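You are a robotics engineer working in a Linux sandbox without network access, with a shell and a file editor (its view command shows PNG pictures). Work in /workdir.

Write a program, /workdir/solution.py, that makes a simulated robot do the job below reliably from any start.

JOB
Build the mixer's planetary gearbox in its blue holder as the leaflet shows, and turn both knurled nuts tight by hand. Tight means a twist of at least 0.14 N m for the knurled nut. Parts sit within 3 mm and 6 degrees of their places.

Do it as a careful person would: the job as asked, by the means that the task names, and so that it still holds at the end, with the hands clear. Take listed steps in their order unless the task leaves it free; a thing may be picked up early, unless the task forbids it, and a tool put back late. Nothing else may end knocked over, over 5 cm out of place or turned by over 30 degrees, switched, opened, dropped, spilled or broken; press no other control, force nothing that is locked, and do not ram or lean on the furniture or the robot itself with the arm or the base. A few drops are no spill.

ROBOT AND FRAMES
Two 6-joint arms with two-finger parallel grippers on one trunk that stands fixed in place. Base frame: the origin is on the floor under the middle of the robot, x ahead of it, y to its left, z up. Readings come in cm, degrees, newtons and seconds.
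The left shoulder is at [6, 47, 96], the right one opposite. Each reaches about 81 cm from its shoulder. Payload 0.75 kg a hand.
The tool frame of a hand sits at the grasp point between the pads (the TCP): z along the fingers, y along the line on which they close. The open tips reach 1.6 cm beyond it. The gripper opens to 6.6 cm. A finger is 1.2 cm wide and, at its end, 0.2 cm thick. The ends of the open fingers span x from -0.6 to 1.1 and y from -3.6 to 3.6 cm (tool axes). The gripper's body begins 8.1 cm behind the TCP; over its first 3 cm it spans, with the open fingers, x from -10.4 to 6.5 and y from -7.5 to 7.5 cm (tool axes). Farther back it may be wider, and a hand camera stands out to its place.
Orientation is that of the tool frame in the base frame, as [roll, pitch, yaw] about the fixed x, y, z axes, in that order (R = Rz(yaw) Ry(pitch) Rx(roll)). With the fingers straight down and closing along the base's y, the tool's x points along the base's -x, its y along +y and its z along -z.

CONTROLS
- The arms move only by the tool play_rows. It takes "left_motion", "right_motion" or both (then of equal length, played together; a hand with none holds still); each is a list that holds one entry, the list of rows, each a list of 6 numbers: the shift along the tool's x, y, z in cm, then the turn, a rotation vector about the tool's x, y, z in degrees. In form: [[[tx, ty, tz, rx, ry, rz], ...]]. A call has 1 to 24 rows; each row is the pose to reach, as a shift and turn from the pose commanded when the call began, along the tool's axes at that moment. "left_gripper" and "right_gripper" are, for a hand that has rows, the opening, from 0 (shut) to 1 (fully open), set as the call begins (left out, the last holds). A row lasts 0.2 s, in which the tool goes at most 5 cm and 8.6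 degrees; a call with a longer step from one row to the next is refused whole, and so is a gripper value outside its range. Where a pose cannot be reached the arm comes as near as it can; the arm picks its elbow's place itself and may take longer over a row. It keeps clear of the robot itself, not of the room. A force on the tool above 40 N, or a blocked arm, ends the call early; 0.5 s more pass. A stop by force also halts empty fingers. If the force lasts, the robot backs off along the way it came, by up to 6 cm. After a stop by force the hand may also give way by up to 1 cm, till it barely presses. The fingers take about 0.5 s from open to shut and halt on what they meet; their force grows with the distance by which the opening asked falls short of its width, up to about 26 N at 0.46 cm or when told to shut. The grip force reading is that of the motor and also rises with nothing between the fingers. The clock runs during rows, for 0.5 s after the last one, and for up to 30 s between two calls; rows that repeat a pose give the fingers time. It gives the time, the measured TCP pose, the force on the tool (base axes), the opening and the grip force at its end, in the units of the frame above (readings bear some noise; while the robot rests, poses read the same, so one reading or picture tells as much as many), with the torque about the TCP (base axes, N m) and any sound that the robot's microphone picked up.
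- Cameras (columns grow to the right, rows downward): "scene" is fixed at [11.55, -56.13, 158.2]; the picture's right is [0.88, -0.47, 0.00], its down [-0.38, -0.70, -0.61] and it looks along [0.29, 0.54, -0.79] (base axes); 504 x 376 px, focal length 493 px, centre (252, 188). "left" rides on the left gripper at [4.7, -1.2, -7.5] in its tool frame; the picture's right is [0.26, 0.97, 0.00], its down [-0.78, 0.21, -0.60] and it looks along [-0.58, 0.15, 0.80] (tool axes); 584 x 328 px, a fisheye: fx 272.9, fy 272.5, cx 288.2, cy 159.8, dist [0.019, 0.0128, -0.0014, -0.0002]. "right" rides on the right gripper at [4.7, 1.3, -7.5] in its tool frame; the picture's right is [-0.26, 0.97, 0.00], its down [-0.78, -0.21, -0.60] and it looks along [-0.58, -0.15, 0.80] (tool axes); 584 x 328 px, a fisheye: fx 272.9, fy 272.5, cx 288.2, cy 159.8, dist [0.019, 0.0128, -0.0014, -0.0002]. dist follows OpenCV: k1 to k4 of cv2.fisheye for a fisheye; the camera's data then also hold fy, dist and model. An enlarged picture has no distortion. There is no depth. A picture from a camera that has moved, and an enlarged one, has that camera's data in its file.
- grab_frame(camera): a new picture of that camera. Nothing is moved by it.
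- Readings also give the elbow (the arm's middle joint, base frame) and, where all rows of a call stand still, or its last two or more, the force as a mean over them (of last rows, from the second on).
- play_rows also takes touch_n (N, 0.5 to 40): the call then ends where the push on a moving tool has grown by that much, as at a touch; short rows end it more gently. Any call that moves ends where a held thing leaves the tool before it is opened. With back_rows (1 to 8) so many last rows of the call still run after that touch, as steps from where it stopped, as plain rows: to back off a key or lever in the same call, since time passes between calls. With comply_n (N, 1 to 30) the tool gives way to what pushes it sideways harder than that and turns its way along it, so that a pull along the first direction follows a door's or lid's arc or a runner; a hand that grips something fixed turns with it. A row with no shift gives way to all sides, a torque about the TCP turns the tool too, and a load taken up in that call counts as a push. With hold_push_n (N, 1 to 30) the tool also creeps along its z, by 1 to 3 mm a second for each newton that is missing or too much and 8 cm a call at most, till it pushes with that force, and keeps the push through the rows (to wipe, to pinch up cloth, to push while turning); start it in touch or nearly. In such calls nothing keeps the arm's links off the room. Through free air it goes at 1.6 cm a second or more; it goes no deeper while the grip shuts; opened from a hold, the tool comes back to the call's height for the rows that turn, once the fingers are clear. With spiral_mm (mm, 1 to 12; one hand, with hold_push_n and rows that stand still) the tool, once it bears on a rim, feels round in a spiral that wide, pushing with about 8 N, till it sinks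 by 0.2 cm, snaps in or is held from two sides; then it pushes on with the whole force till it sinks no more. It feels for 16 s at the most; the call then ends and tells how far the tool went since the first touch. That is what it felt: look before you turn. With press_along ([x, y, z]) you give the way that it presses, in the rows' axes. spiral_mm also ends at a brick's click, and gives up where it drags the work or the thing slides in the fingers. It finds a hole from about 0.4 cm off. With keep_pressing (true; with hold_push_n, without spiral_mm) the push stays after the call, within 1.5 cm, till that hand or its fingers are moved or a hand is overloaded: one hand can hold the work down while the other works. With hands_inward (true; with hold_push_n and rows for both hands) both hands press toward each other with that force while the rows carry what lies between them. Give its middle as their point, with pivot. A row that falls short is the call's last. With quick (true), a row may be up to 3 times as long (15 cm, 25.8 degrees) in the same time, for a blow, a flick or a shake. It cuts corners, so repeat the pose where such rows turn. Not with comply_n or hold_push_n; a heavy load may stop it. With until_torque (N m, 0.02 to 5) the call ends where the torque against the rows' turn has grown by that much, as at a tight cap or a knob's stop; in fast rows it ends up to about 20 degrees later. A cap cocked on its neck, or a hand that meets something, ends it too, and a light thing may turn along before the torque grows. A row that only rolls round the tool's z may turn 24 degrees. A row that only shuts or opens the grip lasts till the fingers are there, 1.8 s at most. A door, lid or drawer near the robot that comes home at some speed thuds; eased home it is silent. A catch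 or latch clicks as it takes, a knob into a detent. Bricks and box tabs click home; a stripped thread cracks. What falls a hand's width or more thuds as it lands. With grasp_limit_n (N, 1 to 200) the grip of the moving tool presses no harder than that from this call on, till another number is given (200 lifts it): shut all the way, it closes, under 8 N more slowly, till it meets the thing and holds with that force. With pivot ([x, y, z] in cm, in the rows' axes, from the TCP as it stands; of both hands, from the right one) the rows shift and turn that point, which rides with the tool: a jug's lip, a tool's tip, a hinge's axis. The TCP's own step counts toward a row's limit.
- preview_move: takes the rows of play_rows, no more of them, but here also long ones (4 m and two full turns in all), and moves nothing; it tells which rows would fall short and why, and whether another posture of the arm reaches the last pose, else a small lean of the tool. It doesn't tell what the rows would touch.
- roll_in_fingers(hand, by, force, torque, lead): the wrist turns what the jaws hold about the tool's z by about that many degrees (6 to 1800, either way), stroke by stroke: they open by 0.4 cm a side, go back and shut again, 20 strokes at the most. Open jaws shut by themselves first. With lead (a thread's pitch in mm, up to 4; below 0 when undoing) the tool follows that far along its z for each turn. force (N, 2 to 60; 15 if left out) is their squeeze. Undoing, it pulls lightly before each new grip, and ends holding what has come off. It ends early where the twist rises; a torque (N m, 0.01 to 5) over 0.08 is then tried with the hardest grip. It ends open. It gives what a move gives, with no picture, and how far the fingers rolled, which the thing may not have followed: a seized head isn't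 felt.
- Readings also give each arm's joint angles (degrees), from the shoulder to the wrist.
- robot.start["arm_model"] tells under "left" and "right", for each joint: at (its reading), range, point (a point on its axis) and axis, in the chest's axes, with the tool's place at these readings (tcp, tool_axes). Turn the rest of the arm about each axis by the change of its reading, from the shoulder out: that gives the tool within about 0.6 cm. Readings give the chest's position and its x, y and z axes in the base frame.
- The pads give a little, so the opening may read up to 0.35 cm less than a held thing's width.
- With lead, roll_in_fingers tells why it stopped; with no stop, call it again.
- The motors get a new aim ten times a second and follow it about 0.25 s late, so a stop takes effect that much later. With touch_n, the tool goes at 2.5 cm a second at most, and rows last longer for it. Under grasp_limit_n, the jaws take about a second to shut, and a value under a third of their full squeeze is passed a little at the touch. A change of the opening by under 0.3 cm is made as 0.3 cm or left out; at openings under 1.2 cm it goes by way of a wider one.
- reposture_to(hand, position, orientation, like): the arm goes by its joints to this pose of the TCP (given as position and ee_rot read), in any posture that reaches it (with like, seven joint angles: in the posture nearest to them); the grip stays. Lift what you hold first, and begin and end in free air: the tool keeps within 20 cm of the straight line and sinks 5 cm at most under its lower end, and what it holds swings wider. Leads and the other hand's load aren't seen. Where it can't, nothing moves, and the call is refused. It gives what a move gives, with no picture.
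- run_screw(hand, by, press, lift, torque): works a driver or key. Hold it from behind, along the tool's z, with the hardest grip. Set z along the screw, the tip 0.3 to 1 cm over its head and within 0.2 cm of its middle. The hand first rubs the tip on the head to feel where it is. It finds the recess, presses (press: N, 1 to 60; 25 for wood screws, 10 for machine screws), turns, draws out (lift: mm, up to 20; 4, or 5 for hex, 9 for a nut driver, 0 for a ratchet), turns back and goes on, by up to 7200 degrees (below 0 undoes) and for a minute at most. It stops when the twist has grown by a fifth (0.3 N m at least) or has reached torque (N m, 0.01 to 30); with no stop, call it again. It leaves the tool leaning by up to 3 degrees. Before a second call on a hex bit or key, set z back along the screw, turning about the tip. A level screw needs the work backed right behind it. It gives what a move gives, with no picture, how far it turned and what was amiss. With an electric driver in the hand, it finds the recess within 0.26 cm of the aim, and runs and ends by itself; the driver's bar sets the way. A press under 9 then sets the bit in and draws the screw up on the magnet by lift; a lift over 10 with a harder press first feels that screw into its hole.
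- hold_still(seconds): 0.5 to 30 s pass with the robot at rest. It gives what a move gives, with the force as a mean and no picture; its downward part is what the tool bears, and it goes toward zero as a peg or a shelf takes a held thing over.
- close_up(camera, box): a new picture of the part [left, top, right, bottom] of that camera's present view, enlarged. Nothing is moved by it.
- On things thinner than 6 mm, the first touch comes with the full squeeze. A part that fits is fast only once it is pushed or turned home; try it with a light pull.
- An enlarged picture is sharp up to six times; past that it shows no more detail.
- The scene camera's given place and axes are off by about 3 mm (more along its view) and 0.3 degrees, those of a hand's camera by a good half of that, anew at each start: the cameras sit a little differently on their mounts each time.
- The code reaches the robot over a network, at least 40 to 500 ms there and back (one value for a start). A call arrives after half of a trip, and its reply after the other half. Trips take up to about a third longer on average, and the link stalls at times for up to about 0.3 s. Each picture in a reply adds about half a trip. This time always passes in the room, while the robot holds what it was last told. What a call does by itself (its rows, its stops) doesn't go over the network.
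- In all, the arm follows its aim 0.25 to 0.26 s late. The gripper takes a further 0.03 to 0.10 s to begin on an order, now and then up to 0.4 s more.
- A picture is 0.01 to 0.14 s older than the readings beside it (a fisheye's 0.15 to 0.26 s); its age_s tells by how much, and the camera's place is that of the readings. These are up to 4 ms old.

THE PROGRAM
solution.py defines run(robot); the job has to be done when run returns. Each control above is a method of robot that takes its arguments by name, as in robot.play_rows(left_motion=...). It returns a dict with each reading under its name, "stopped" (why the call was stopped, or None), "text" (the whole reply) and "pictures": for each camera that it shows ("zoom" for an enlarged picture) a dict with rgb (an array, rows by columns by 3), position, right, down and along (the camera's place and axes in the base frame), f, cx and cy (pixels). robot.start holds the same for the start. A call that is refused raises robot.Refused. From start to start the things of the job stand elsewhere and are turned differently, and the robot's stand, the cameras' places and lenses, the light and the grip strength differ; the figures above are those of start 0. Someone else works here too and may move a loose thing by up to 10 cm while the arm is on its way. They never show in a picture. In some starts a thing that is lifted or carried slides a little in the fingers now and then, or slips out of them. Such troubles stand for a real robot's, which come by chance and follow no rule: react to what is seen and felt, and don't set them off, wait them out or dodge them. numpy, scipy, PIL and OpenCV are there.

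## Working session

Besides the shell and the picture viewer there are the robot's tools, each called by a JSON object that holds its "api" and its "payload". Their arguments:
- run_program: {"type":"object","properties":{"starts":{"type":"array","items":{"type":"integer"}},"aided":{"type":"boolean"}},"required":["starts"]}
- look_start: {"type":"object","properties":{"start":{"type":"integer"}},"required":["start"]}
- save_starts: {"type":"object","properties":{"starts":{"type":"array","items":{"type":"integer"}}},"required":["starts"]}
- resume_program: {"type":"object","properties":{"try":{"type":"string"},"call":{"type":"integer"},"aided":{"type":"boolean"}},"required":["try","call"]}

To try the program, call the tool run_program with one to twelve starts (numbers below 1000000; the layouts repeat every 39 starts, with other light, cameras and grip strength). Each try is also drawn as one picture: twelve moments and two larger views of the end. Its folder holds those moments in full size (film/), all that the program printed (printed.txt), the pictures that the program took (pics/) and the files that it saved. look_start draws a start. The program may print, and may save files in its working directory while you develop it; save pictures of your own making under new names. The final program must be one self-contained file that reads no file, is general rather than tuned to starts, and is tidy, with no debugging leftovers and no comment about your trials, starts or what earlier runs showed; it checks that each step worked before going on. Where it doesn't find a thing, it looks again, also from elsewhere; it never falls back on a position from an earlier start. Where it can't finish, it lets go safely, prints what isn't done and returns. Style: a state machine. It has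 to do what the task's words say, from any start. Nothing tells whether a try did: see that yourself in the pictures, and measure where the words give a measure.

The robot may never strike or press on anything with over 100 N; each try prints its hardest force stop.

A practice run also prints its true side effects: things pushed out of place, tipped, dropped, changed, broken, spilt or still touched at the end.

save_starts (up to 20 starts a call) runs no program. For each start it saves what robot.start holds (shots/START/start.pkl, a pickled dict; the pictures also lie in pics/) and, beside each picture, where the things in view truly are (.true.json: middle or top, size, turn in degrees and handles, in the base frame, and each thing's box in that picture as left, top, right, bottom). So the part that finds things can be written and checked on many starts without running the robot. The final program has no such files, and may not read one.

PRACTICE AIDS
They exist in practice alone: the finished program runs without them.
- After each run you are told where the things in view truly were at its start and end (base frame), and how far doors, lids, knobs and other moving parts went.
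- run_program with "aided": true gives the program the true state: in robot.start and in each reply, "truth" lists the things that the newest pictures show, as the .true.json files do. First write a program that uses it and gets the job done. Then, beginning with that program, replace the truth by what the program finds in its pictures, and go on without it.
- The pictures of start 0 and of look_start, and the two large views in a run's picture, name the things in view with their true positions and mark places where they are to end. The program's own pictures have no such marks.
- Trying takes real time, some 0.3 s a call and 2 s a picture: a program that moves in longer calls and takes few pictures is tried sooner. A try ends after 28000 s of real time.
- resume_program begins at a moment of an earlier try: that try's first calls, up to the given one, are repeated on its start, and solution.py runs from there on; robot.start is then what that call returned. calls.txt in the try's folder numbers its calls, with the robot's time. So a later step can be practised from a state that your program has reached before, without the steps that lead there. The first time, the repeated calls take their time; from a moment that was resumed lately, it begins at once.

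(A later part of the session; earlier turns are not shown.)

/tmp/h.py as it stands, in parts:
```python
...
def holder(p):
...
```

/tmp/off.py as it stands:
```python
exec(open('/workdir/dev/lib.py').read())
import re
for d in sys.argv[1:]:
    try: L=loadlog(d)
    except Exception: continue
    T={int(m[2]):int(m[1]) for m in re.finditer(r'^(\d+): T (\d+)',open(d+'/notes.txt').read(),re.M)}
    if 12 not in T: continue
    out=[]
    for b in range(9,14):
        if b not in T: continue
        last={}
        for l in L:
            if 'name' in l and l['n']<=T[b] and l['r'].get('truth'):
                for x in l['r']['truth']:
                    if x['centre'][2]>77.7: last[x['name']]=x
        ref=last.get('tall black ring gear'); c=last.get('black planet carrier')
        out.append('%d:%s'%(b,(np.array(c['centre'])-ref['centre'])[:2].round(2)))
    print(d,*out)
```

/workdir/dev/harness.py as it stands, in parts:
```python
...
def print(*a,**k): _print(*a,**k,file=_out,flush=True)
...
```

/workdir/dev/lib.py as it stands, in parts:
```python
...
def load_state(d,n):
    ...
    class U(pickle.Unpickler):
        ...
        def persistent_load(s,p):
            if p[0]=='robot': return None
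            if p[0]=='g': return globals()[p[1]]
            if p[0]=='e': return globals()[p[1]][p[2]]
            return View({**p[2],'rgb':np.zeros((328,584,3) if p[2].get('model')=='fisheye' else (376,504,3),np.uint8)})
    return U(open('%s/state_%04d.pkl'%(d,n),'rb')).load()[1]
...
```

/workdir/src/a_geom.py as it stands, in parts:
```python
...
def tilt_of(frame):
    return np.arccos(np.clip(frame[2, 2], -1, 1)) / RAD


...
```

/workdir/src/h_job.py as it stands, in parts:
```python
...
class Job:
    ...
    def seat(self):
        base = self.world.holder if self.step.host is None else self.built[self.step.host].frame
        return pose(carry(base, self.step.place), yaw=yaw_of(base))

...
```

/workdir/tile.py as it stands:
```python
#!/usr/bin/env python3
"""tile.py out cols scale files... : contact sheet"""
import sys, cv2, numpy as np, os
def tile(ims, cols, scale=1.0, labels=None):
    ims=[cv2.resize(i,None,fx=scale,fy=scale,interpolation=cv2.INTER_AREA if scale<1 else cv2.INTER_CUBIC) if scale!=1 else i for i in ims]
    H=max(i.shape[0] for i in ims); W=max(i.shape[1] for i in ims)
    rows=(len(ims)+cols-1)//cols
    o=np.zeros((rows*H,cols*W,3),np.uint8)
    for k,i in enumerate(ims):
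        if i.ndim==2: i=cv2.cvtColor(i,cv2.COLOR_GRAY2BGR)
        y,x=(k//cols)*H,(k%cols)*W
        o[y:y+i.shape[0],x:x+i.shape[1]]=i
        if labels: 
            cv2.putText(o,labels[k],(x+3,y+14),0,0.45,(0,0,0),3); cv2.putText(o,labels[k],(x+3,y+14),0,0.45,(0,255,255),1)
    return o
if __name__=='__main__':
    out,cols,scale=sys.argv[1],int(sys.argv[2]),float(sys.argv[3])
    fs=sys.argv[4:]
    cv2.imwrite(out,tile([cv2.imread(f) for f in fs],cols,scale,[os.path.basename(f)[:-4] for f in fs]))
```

```bash
cd /workdir; python3 tile.py v/a.png 3 0.7 runs/046_start134/dbg_0090.jpg runs/046_start93/dbg_0089.jpg runs/046_start93/dbg_0060.jpg runs/046_start78/dbg_0055.jpg runs/046_start78/dbg_0059.jpg runs/046_start93/dbg_0075.jpg; grep -E "^(8[4-9]|9[0-2]):" runs/046_start93/notes.txt | cut -c1-130;  grep -E "^(5[3-9]|6[01]):" runs/046_start78/notes.txt | cut -c1-130; sed -n 75,200p src/d_parts.py
```

```text
84:   ident 3.4 bronze planet:0/0.39/0.00 steel planet:0/0.38/0.00 knurled nut:0/0.28/0.00
84:   ident 5.5 motor pinion:0/0.13/0.00
84:   ident 1.6 motor pinion:0/0.13/0.00
87:   ident 8.7 tall black ring gear:0/0.69/1.47 end cover:0/0.38/0.00 steel planet:0/0.36/0.00
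87:   ident 3.9 motor pinion:0/0.31/0.00
87:   ident 1.3 steel planet:0/0.20/0.00 motor pinion:0/0.19/0.00 bronze planet:0/0.19/0.00
88:   ident 8.6 short bronze ring gear:0/0.81/2.03 tall black ring gear:0/0.81/0.00 end cover:0/0.49/0.00
88:   ident 3.8 motor pinion:0/0.33/0.00 black planet carrier:0/0.23/0.00
89:   ident 5.9 motor pinion:0/0.36/0.00 tall black ring gear:0/0.34/0.00 housing:0/0.32/0.00
89:   ident 3.3 bronze planet:0/0.53/0.20 steel planet:0/0.53/0.00 motor pinion:0/0.44/0.00
89:   ident 1.5 motor pinion:0/0.45/0.00 steel planet:0/0.20/0.00 bronze planet:0/0.19/0.00
90:   ident 3.0 steel planet:0/0.51/0.00 bronze planet:0/0.50/0.00 motor pinion:0/0.33/0.00
90:   ident 3.1
90:   ident 2.1
91:   ident 4.7 bronze planet:0/0.44/0.00 steel planet:0/0.43/0.00 motor pinion:0/0.30/0.00
91:   ident 6.7 motor pinion:0/0.18/0.00 output carrier:0/0.13/0.00 black planet carrier:0/0.11/0.00
91:   ident 3.1 output carrier:0/0.09/0.00 black planet carrier:0/0.08/0.00
91:   ident 1.7 steel planet:0/0.37/0.00 motor pinion:0/0.27/0.00
92:   ident 8.5 short bronze ring gear:0/0.76/1.57 bronze planet:0/0.55/0.24 tall black ring gear:0/0.75/0.00
92:   ident 6.5 tall black ring gear:1/0.68/0.00 output carrier:0/0.26/0.00 end cover:0/0.26/0.00
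92:   ident 5.0 black planet carrier:0/0.24/0.00 output carrier:0/0.23/0.00
92: STOCK 19 ['output carrier']
92: MISSED output carrier [47.1, -31.3, 77.0]
92: FALSE knurled nut [50.24 -8.84 74.95]
92: FALSE knurled nut [36.9   8.98 74.95]
92: FALSE bronze planet [46.15 29.16 74.45]
53: block 0.72 304 8.86
53: block 0.72 304 7.75
55:   ident 1.5 steel planet:0/0.18/0.00
58:   ident 5.2 output carrier:1/0.73/1.83 motor pinion:0/0.39/0.00 steel planet:0/0.30/0.00
59:   ident 2.5 knurled nut:0/0.71/0.90 steel planet:0/0.33/0.00 bronze planet:0/0.32/0.00
59:   ident 1.8 steel planet:0/0.56/0.00 motor pinion:0/0.17/0.00
60:   ident 3.3 output carrier:0/0.71/0.00 motor pinion:0/0.39/0.00 steel planet:0/0.33/0.00
60:   ident 1.0 motor pinion:0/0.42/0.00
def planet_shape(height):
    shape = Shape(0.06).tube(0.85, 0, height, 0.3).teeth(18, 0.96, 0.78, height)
    shape.circle(0.38, height).circle(0.31, height - 0.07).barrel(0.97, 0, height)
    return shape.circle(0.97, 0, angles=np.arange(18) * 20.0)


def pinion_shape():
    shape = Shape(0.08).tube(0.55, 0, 1.0).teeth(12, 0.68, 0.48, 1.0).barrel(0.66, 0, 1.0)
    return shape.circle(0.66, 0, angles=np.arange(12) * 30.0).pin(0.39, 1.0, 3.8)


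def nut_shape():
    ridges = np.arange(30) * 12.0
    shape = Shape(0.05).tube(0.89, 1.8, 1.9, 0.33).tube(0.94, 1.0, 1.81, 0.27).barrel(1.015, 1.0, 1.82)
    for (radius, half, z), way in itertools.product(((0.922, 0.034, 1.9), (0.977, 0.047, 1.83)), (-1, 1)):
        out, side = heading(ridges), heading(ridges + 90) * way
        shape.add(out * radius + side * half + UP * z, unit(out - 1.1 * side))
    shape.circle(1.015, 1.0, angles=ridges).circle(0.325, 1.9).circle(0.279, 1.84)
    return shape.tube(0.6, 0, 1.0).barrel(0.6, 0, 1.0).circle(0.6, 0)


def block_shape():
    corners = rectangle(2.28, 9.6)
    shape = Shape(0.25).box((-2.28, 2.28), (-9.6, 9.6), (0, 2.72)).outline(corners, 0).outline(corners, 2.72)
    return shape.circle(0.95, 2.72, (0, -6.5)).circle(0.95, 2.72, (0, 6.5))


@dataclass(eq=False)
class Kind:
    name: str
    shape: Shape
    colour: str
    height: float
    width: float  # between the fingers
    grip: float  # how low the fingertips come, above its bottom
    period: float  # the turn after which it looks the same, 0 for any
    eared: bool = False
    reversible: bool = False
    lying: tuple = ()  # the tilts at which it rests when it has tipped over

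    @property
    def size(self):
        return max(self.height, self.width + 2.5 * self.eared)

    @property
    def phases(self):
        """Turns to try, so that one of them lays its teeth about right."""
        return np.arange(3) * self.period / 3 if 0 < self.period <= 30 else [0]

    def least_match(self, frame):
        """Chance lays many edges of a small part that lies on its side, and few of a large one."""
        return 0.5 if not tipped(frame) else 0.55 if self.size < 4 else 0.43

    def middle(self, frame):
        return carry(frame, UP * self.height / 2)

    def heights(self, frame):
        """How high its lowest and its highest point lie."""
        return np.sort(carry(frame, self.shape.skin)[:, 2])[[0, -1]]


STUDS = np.array([[0, -3.42], [0, 3.42]])
HOLDER = holder_shape()
HOUSING = Kind("housing", housing_shape(), "steel", 7.5, 5.6, 1.6, 180, eared=True)
LARGE_BEARING = Kind("large bearing", bearing_shape(1.6, 0.9, 0.753, (0.957, 1.425)), "red",
                     0.9, 3.2, 0.45, 0, reversible=True)
OUTPUT_CARRIER = Kind("output carrier", carrier_shape(4, 4.31, 4.85, 6.0, (0.67, 0.1, 1.5), (0.725, 1.52, 4.31)),
                      "steel", 6.0, 4.3, 4.0, 90, lying=(71,))
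STEEL_PLANET = Kind("steel planet", planet_shape(1.2), "steel",
                    1.2, 1.8, 0.55, 20, reversible=True, lying=(90,))
TALL_RING = Kind("tall black ring gear", ring_shape(2.0), "black",
                 2.0, 5.6, 0.7, 180, eared=True, reversible=True)
BLACK_CARRIER = Kind("black planet carrier", carrier_shape(3, 1.36, 1.77, 2.6, (0.65, 0.1, 1.36)), "black",
                     2.6, 4.3, 1.25, 120, lying=(42,))
BRONZE_PLANET = Kind("bronze planet", planet_shape(0.9), "bronze",
                     0.9, 1.8, 0.3, 20, reversible=True, lying=(90,))
SHORT_RING = Kind("short bronze ring gear", ring_shape(1.4), "bronze",
                  1.4, 5.6, 0.3, 180, eared=True, reversible=True)
PINION = Kind("motor pinion", pinion_shape(), "steel", 3.8, 0.78, 2.8, 30, lying=(95,))
COVER = Kind("end cover", cover_shape(), "steel", 1.58, 5.6, 0.15, 180, eared=True)
SMALL_BEARING = Kind("small bearing", bearing_shape(1.1, 0.7, 0.4, (0.58, 0.985)), "red",
                     0.7, 2.2, 0.2, 0, reversible=True)
NUT = Kind("knurled nut", nut_shape(), "bronze", 1.9, 2.0, 1.0, 12, lying=(90, 68))
BLOCK = Kind("wooden block", block_shape(), "bronze", 2.72, 19.2, 0, 180)
PARTS = [HOUSING, LARGE_BEARING, OUTPUT_CARRIER, STEEL_PLANET, TALL_RING, BLACK_CARRIER,
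         BRONZE_PLANET, SHORT_RING, PINION, COVER, SMALL_BEARING, NUT]


# ----------------------------------------------------------------------------------------------
# The gripper, in the tool's frame.
# ----------------------------------------------------------------------------------------------

FULL_OPENING = 6.6
PINCH = np.array([0.41, 0, 1.15])
FINGER = [(1.6, -0.09, 0.91, 0, 0.18), (-1, -1.04, 1.42, 0.26, 1.35),
          (-4.5, -2.8, 2.0, 0.48, 2.9), (-8.1, -3.2, 2.9, 0.6, 3.6)]


@functools.lru_cache(maxsize=None)
def fingers(opening):
    """Both fingers, from their sections: height, least and most x, inner and outer y."""
    shape = Shape(0.08)
    for side in (-1, 1):
        sections = [np.array([(x, side * (opening / 2 + y), z) for x, y in
                              ((back, inner), (front, inner), (front, outer), (back, outer))])
                    for z, back, front, inner, outer in FINGER]
        for lower, upper in itertools.pairwise(sections):
            shape.hull(np.vstack([lower, upper]))
        tip, above = sections[:2]
        shape.line(tip[0], tip[1]).line(tip[1], tip[2]).line(tip[0], above[0]).line(tip[2], above[2])
    return shape


def palm_shape():
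    shape = Shape().box((-3.6, 3.6), (-7.5, 7.5), (-12, -8.1)).box((2, 6.7), (-3.6, 3.6), (-12, -6.9))
    shape.hull([(x, y, z) for y in (-2.4, 2.4)
                for x, z in ((-3, -8.1), (-10.5, -9.4), (-12, -12), (-9, -15), (-3, -15))])
    return shape.box((-4, 4), (-4, 4), (-24, -12))


PALM = palm_shape()
TIP_CORNERS = np.array([(x, 0, FINGER[0][0]) for x in FINGER[0][1:3]])
HAND_CORNERS = np.vstack([PINCH, *PALM.corners])
```

View /workdir/v/a.png

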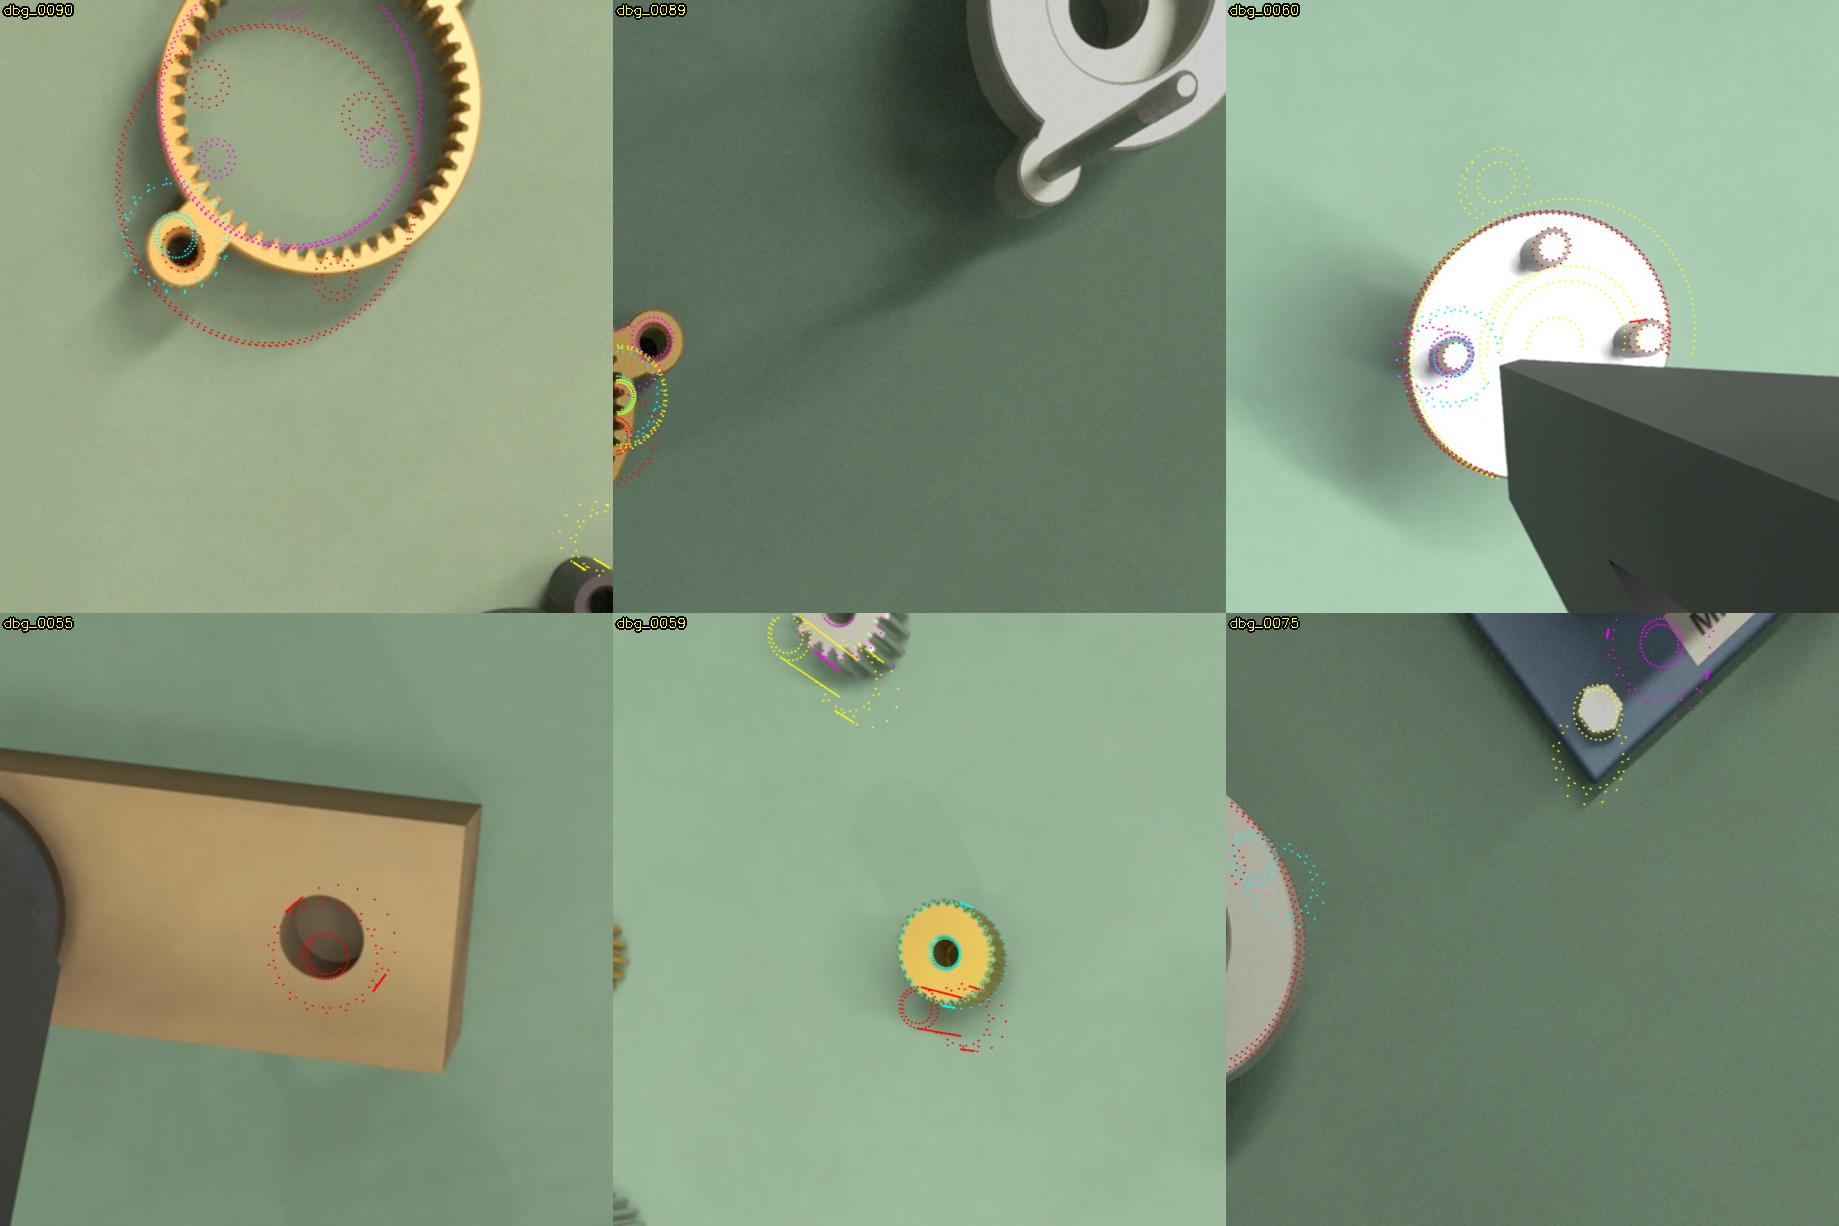

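```bash
cd /workdir; sed -i "s/return View({\*\*p\[2\],'rgb':np.zeros((328,584,3) if p\[2\].get('model')=='fisheye' else (376,504,3),np.uint8)})/return View({**p[2],'rgb':np.zeros((328,584,3) if p[2].get('model')=='fisheye' else (376,504,3),np.uint8)},None,p[2].get('bench'))/" dev/lib.py; grep STOCK runs/042_start46/notes.txt; ls runs/042_start46/state*; python3 - <<'E'
exec(open('/workdir/dev/lib.py').read())
job=load_state('runs/042_start46',344)
for t in job.world.things: print(t.kind.name,t.middle,round(tilt_of(t.frame)),t.fitted)
print(job.world.foot,job.world.holder[:3,3], job.seat[:3,3])
R=pickle.load(open('/tmp/col.pkl','rb'))
for kind in sorted({r['kind'] for r in R}):
    print(kind,np.percentile([r['match'] for r in R if r['kind']==kind],[0,1,3,10,50]))
E
```

```text
138: STOCK [('black planet carrier', [55.9, -17.8, 76.0], 0), ('steel planet', [58.4, -5.8, 74.8], 87), ('steel planet', [43.6, 13.7, 75.0], 96)] 19 []
runs/042_start46/state_0138.pkl
runs/042_start46/state_0178.pkl
runs/042_start46/state_0224.pkl
runs/042_start46/state_0270.pkl
runs/042_start46/state_0308.pkl
runs/042_start46/state_0344.pkl
end cover [56.04 28.27 74.79] 0 False
tall black ring gear [37.23 28.79 75.  ] 0 False
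housing [49.78  0.84 80.15] 0 True
short bronze ring gear [46.44 28.25 74.7 ] 0 False
steel planet [48.44  1.58 80.25] 0 True
bronze planet [44.73 -8.98 74.45] 0 False
knurled nut [50.23 -8.74 74.95] 0 False
large bearing [49.77  0.84 78.55] 0 True
black planet carrier [ 55.91 -17.83  77.3 ] 0 False
steel planet [49.05 -0.45 80.25] 0 True
motor pinion [ 43.38 -12.81  75.9 ] 0 False
steel planet [59.05 -5.81 74.88] 87 False
knurled nut [ 44.17 -20.43  74.95] 0 False
small bearing [ 40.6  -25.69  74.35] 0 False
wooden block [ 55.92 -18.08  75.36] 0 False
bronze planet [39.45 -1.25 74.45] 0 False
bronze planet [40.78 -5.43 74.45] 0 False
steel planet [43.55 13.12 74.9 ] 96 False
output carrier [49.78  0.87 77.8 ] 0 True
59.378213166478645 [49.78  0.8  74.  ] [51.1   0.15 79.65]
BLACK_CARRIER [0.69 0.71 0.72 0.74 0.88]
BRONZE_PLANET [0.69 0.73 0.75 0.76 0.81]
COVER [0.64 0.64 0.64 0.7  0.78]
HOUSING [0.57 0.62 0.65 0.7  0.75]
LARGE_BEARING [0.66 0.67 0.68 0.69 0.76]
NUT [0.62 0.62 0.62 0.66 0.71]
OUTPUT_CARRIER [0.61 0.65 0.69 0.72 0.81]
PINION [0.58 0.58 0.59 0.65 0.73]
SHORT_RING [0.69 0.71 0.73 0.74 0.79]
SMALL_BEARING [0.57 0.57 0.59 0.66 0.81]
STEEL_PLANET [0.6  0.63 0.66 0.72 0.79]
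TALL_RING [0.69 0.69 0.7  0.72 0.79]
```

```bash
cd /workdir; d=runs/042_start39; grep -E "^(10[7-9][0-9]|11[0-8][0-9]):|truth" $d/notes.txt | sed -n '/^1071/,/^1182/p' | grep -v ": turned" | cut -c1-330; ls $d/dbg_11[0-9]*.jpg | tr '\n' ' '
```

```text
1071: placed 0.82 [ 0.05  0.04  0.11 -0.61  0.74  8.74]
1071: T 17 2333
1071: == knurled nut right -30 0 210 0.89  [ 47.46 -26.78  74.95] 0.00
1073: locate knurled nut 0.82 [-0.37 -0.04 -0.24 -0.39  0.24  0.12]
1076: locate knurled nut 0.78 [-0.02 -0.03 -0.17 -0.36 -0.02 -0.  ]
1085: opening 1.87 [-0.14  0.06  0.08  0.13  0.89 -0.33]
1088: grip 0.80 [ 0.1   0.01 -0.06  0.02 -0.    0.29]
1091: gearbox 0.88 115 [-0.12 -0.27 -0.06  1.38 -0.75  0.05]
1091: grip 0.67 [-0.01 -0.   -0.02  0.    0.01  0.06]
1091: seen [-0.17 -0.31 -2.27  1.58 -0.45 -0.48] over entry 1.55
1100: gearbox 0.83 122 [ 0.01  0.02 -0.01 -0.12 -0.02  0.  ]
1100: grip 0.63 [ 0.    0.   -0.02  0.01 -0.    0.  ]
1100: seen [ 0.01  0.17 -1.35 -0.35 -0.58 -0.29] over entry 0.63
1111: down 0.63/0.17/0 0.41/0.16/-0 -0.04/0.17/-1 -0.05/0.18/-1 -0.13/0.25/2 -0.13/0.25/3 -0.14/0.22/3 -0.12/0.23/1 -0.12/0.23/3 -0.12/0.23/4 -0.12/0.23/3 -0.12/0.23/1 left 0.10
1112: gearbox 0.83 126 [-0.08 -0.05  0.02  0.2  -0.26  0.04]
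1112: grip 0.58 [ 0.01  0.01 -0.01  0.06 -0.02  3.85]
1112: seen [ 0.09 -0.16 -0.53 -0.35 -1.02 -1.47] over entry -0.19
1120: gearbox 0.87 124 [-0.01  0.09 -0.06 -0.44 -0.03 -0.02]
1120: grip 0.64 [ 0.   -0.   -0.01  0.01 -0.03  1.39]
1120: seen [ 0.07  0.19 -1.24 -0.28  0.24  0.01] over entry 0.52
1136: down 0.52/0.20/0 0.22/0.14/-0 0.10/0.08/-1 0.21/0.18/2 0.12/0.20/1 0.10/0.22/4 0.09/0.10/3 0.08/0.10/6 0.09/0.06/3 -0.07/0.28/2 -0.07/0.28/3 -0.08/0.27/2 -0.08/0.26/4 -0.08/0.25/3 -0.09/0.23/4 -0.08/0.23/3 -0.08/0.23/2 left 0.14
1137: gearbox 0.85 130 [ 0.04 -0.03  0.04  0.05 -0.05  0.01]
1137: grip 0.58 [ 0.02  0.01 -0.01 -0.01  0.02  1.21]
1137: seen [ 0.21 -0.12 -0.56 -0.3   0.03 -0.05] over entry -0.16
1144: gearbox 0.86 125 [-0.01  0.06  0.02 -0.26  0.12  0.01]
1144: grip 0.61 [-0.01 -0.01 -0.01  0.02 -0.01  0.87]
1144: seen [ 0.03  0.18 -1.11 -0.34 -0.5  -0.11] over entry 0.39
1156: down 0.39/0.18/0 0.03/0.10/-1 0.03/0.09/-0 0.03/0.08/0 0.03/0.11/2 0.03/0.14/3 -0.01/0.28/6 -0.00/0.17/2 -0.00/0.06/3 -0.00/0.03/2 0.01/0.13/3 -0.00/0.13/4 -0.00/0.13/2 left 0.22
1157: gearbox 0.85 129 [-0.01  0.01 -0.02  0.03 -0.03  0.03]
1157: grip 0.60 [ 0.    0.01 -0.01  0.01  0.    0.13]
1157: seen [ 0.11  0.14 -0.72  0.19 -1.65 -0.69] over entry -0.00
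1162: gearbox 0.85 127 [ 0.05 -0.02  0.01 -0.03  0.07 -0.04]
1162: grip 0.61 [-0.    0.    0.    0.01  0.    0.13]
1162: seen [ 0.13  0.11 -1.2   0.09  0.17 -0.04] over entry 0.48
1175: down 0.48/0.17/0 0.55/0.09/1 0.60/0.15/1 0.60/0.30/2 0.36/0.19/2 0.21/0.10/1 0.17/0.13/0 0.01/0.15/3 0.03/0.16/0 0.03/0.14/3 0.02/0.10/3 0.01/0.09/3 0.01/0.08/4 0.02/0.10/4 left 0.24
1177: gearbox 0.87 123 [-0.02  0.06 -0.02 -0.15  0.09  0.02]
1177: grip 0.63 [ 0.   -0.   -0.    0.01 -0.    0.14]
1177: seen [-0.09  0.09 -0.73 -0.27  1.02  0.73] over entry 0.01
1178: !! play_rows ['heard: thud']
1182: gearbox 0.79 756 [ 0.05  0.02 -0.01 -0.27  0.09 -0.04]
runs/042_start39/dbg_1100.jpg runs/042_start39/dbg_1112.jpg runs/042_start39/dbg_1120.jpg runs/042_start39/dbg_1137.jpg runs/042_start39/dbg_1144.jpg runs/042_start39/dbg_1157.jpg runs/042_start39/dbg_1162.jpg runs/042_start39/dbg_1177.jpg runs/042_start39/dbg_1182.jpg runs/042_start39/dbg_1186.jpg runs/042_start39/dbg_1189.jpg runs/042_start39/dbg_1191.jpg runs/042_start39/dbg_1195.jpg runs/042_start39/dbg_1196.jpg runs/042_start39/dbg_1197.jpg 
```

```bash
cd /workdir; d=runs/042_start39; python3 tile.py v/a.png 2 1.1 $d/dbg_1112.jpg $d/dbg_1137.jpg $d/dbg_1157.jpg $d/dbg_1177.jpg; for d in runs/04[02]_*; do awk '/== knurled nut/ && !/ASIDE/ {on=1; print FILENAME, $5,$6,$7,$8} /strokes/ {on=0} on && /: down/ {s=""; for(i=NF-8;i<=NF;i++) s=s" "$i; print "    ",s; getline; while ($0 !~ /seen/) getline; print "        ",$0}' $d/notes.txt; done | cut -c1-150
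```

```text
runs/040_start14/notes.txt left -15 140 50
      796: down 0.50/0.17/0 0.36/0.13/-1 0.20/0.04/-0 0.17/0.08/0 -0.21/0.04/0 left 0.01
         797: seen [-0.04 -0.04 -0.54 -0.78  0.13  0.58] over entry -0.18
runs/040_start14/notes.txt left -35 130 40
      0.25/0.14/0 0.06/0.08/4 0.06/0.08/3 0.06/0.07/4 0.06/0.07/5 0.05/0.06/4 0.05/0.06/5 left 0.27
         1004: seen [-0.06 -0.01 -0.61  0.4   0.89  1.27] over entry -0.11
runs/040_start3/notes.txt left -30 160 80
      0.06/0.14/5 -0.11/0.10/2 -0.11/0.09/3 -0.12/0.09/4 -0.16/0.05/6 -0.15/0.09/7 -0.17/0.15/5 left 0.05
         957: seen [ 0.02  0.02 -0.52  0.63  1.09  0.58] over entry -0.20
runs/040_start3/notes.txt left -40 140 60
      0.55/0.01/2 0.47/0.07/3 0.19/0.10/2 -0.14/0.00/-2 -0.15/0.00/-0 -0.15/0.01/2 -0.16/0.02/3 left 0.06
         1176: seen [-0.05 -0.07 -0.51 -0.03  1.21  2.45] over entry -0.21
runs/040_start5/notes.txt right -10 0 210
      915: down 0.46/0.25/0 0.21/0.07/2 -0.02/0.08/2 -0.25/0.12/0 left -0.03 915: down 0.46/0.25/0 0.21/0.07/2 -0.02/0.08/2 -0.25/0.12/0 left -0.03
         916: seen [ 0.05 -0.01 -0.47  0.83 -0.27  0.41] over entry -0.25
runs/040_start5/notes.txt right -25 0 210
      -0.05/0.09/-0 -0.14/0.10/-1 -0.11/0.06/2 -0.11/0.06/3 -0.12/0.07/4 -0.12/0.07/3 -0.17/0.14/4 left 0.05
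         1218: seen [-0.25 -0.13 -0.58  0.44 -0.2   0.62] over entry -0.14
      0.33/0.02/2 0.13/0.01/3 0.11/0.02/2 -0.05/0.03/2 -0.12/0.08/5 -0.12/0.09/5 -0.17/0.17/8 left 0.05
         1231: seen [-0.25 -0.13 -0.56  0.06  0.16  0.23] over entry -0.16
      -0.12/0.03/4 -0.12/0.03/3 -0.12/0.03/1 -0.12/0.03/4 -0.13/0.02/5 -0.13/0.02/6 -0.16/0.09/6 left 0.06
         1248: seen [-0.21 -0.15 -0.56 -0.37  0.9   0.32] over entry -0.16
      -0.11/0.11/4 -0.12/0.14/2 -0.14/0.01/1 -0.14/0.06/5 -0.14/0.07/6 -0.14/0.07/4 -0.14/0.07/4 left 0.08
         1271: seen [-0.11 -0.02 -0.6   1.3  -2.5   0.05] over entry -0.12
runs/040_start8/notes.txt right -20 110 210
      0.49/0.08/0 0.25/0.08/1 0.07/0.11/0 -0.05/0.09/1 -0.12/0.16/2 -0.16/0.11/-1 -0.17/0.11/1 left 0.05
         995: seen [-0.    0.01 -0.52  0.65 -0.24  0.71] over entry -0.20
runs/042_start39/notes.txt right -15 150 230
      -0.14/0.06/4 -0.16/0.11/9 -0.13/0.01/2 -0.13/0.06/6 -0.14/0.06/7 -0.14/0.09/10 -0.17/0.04/6 left 0.05
         889: seen [ 0.08  0.03 -0.55  1.96 -2.31 -1.23] over entry -0.17
runs/042_start39/notes.txt right -30 0 210
      -0.13/0.25/3 -0.14/0.22/3 -0.12/0.23/1 -0.12/0.23/3 -0.12/0.23/4 -0.12/0.23/3 -0.12/0.23/1 left 0.10
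         1112: seen [ 0.09 -0.16 -0.53 -0.35 -1.02 -1.47] over entry -0.19
      -0.07/0.28/3 -0.08/0.27/2 -0.08/0.26/4 -0.08/0.25/3 -0.09/0.23/4 -0.08/0.23/3 -0.08/0.23/2 left 0.14
         1137: seen [ 0.21 -0.12 -0.56 -0.3   0.03 -0.05] over entry -0.16
      -0.01/0.28/6 -0.00/0.17/2 -0.00/0.06/3 -0.00/0.03/2 0.01/0.13/3 -0.00/0.13/4 -0.00/0.13/2 left 0.22
         1157: seen [ 0.11  0.14 -0.72  0.19 -1.65 -0.69] over entry -0.00
      0.01/0.15/3 0.03/0.16/0 0.03/0.14/3 0.02/0.10/3 0.01/0.09/3 0.01/0.08/4 0.02/0.10/4 left 0.24
         1177: seen [-0.09  0.09 -0.73 -0.27  1.02  0.73] over entry 0.01
runs/042_start41/notes.txt right -10 310 210
      1011: down 0.46/0.10/0 0.49/0.11/2 0.25/0.05/1 -0.13/0.05/0 -0.30/0.09/-0 left -0.08
         1012: seen [ 0.1  -0.05 -0.56  1.15  0.5  -0.37] over entry -0.16
      -0.08/0.05/4 -0.07/0.14/4 -0.05/0.04/3 -0.05/0.04/2 -0.05/0.07/5 -0.05/0.06/4 -0.05/0.06/5 left 0.17
         1029: seen [-0.06  0.1  -0.63  0.19 -1.16  0.09] over entry -0.09
      -0.04/0.15/0 -0.04/0.15/1 -0.08/0.15/-1 -0.08/0.15/2 -0.12/0.15/1 -0.12/0.15/1 -0.21/0.19/-1 left 0.01
         1043: seen [ 0.02 -0.02 -0.49  0.74  0.36 -0.1 ] over entry -0.23
runs/042_start41/notes.txt right -25 0 220
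      -0.09/0.16/1 -0.09/0.18/0 -0.09/0.18/0 -0.09/0.18/-1 -0.11/0.18/3 -0.13/0.18/3 -0.13/0.18/6 left 0.09
         1296: seen [ 0.09 -0.05 -0.58  1.41 -0.6   1.43] over entry -0.14
      0.01/0.20/3 0.02/0.19/2 0.02/0.19/2 0.02/0.18/2 0.02/0.17/3 0.02/0.18/3 0.02/0.18/4 left 0.24
         1319: seen [ 0.02 -0.11 -0.68 -0.59 -0.68 -1.2 ] over entry -0.04
      -0.00/0.12/-0 -0.00/0.12/1 -0.00/0.11/3 0.00/0.09/1 0.00/0.09/1 -0.01/0.08/3 -0.01/0.08/4 left 0.21
         1349: seen [-0.   -0.02 -0.7   1.93 -0.09  2.31] over entry -0.02
runs/042_start43/notes.txt right -20 100 240
      -0.03/0.13/-1 -0.05/0.07/-2 -0.13/0.04/0 -0.13/0.11/0 -0.11/0.17/3 -0.11/0.18/2 -0.18/0.09/1 left 0.04
         871: seen [-0.02 -0.06 -0.59 -0.12 -0.36 -0.24] over entry -0.13
runs/042_start43/notes.txt left -30 170 50
      -0.03/0.11/4 -0.03/0.10/4 -0.03/0.09/2 -0.03/0.08/4 -0.03/0.12/8 -0.02/0.13/5 -0.02/0.13/4 left 0.20
         1100: seen [-0.04 -0.04 -0.64  0.47  0.82 -0.01] over entry -0.08
runs/042_start47/notes.txt right -20 110 210
      -0.01/0.06/0 -0.07/0.05/3 -0.08/0.05/2 -0.14/0.13/2 -0.14/0.14/5 -0.15/0.19/5 -0.15/0.15/4 left 0.07
         965: seen [-0.1   0.03 -0.58  0.4   0.74  0.02] over entry -0.14
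      0.50/0.12/1 0.43/0.15/2 0.13/0.04/0 0.05/0.04/1 -0.01/0.04/2 -0.03/0.10/4 -0.16/0.05/1 left 0.06
         977: seen [-0.01 -0.03 -0.57  0.55 -0.18  0.2 ] over entry -0.15
runs/042_start47/notes.txt right -30 60 240
      -0.07/0.11/5 -0.07/0.12/4 -0.07/0.12/6 -0.06/0.06/2 -0.07/0.06/4 -0.07/0.06/6 -0.07/0.06/6 left 0.15
         1224: seen [-0.04 -0.01 -0.65  1.56  0.21  1.25] over entry -0.07
runs/042_start54/notes.txt left -20 20 120
      0.19/0.09/-2 0.20/0.09/-0 0.20/0.12/0 0.19/0.15/-0 0.09/0.04/-1 0.07/0.05/0 -0.20/0.02/-0 left 0.02
         946: seen [ 0.04 -0.05 -0.52  0.02 -0.24 -0.24] over entry -0.20
runs/042_start54/notes.txt right -40 160 240
      0.50/0.07/0 0.40/0.00/1 0.13/0.03/1 0.22/0.15/2 -0.06/0.01/-2 -0.09/0.03/2 -0.18/0.03/4 left 0.04
         1155: seen [ 0.02  0.03 -0.51  0.72 -0.52  0.17] over entry -0.21
runs/042_start58/notes.txt right -10 0 160
      0.08/0.20/-1 0.05/0.08/1 -0.03/0.16/1 -0.12/0.15/-1 -0.13/0.14/-0 -0.16/0.07/2 -0.17/0.06/3 left 0.05
         997: seen [-0.07  0.09 -0.61  1.02 -0.7  -0.09] over entry -0.11
      0.02/0.05/3 -0.01/0.05/2 -0.08/0.05/8 -0.07/0.00/6 -0.07/0.01/6 -0.12/0.09/4 -0.13/0.10/4 left 0.09
         1010: seen [-0.    0.12 -0.57  0.9   0.09 -0.07] over entry -0.15
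      1019: down 0.60/0.11/0 0.53/0.11/2 0.09/0.08/0 -0.15/0.12/1 -0.16/0.12/3 left 0.06
         1021: seen [-0.02  0.05 -0.54 -0.2  -0.86  0.16] over entry -0.18
runs/042_start58/notes.txt right -15 250 90
      0.25/0.04/1 0.22/0.12/-0 0.18/0.13/2 0.13/0.10/2 -0.08/0.24/1 -0.08/0.09/1 -0.24/0.05/2 left -0.02
         1232: seen [ 0.02  0.04 -0.56  2.39 -0.2  -0.71] over entry -0.16
runs/042_start58/notes.txt right -10 90 270
```

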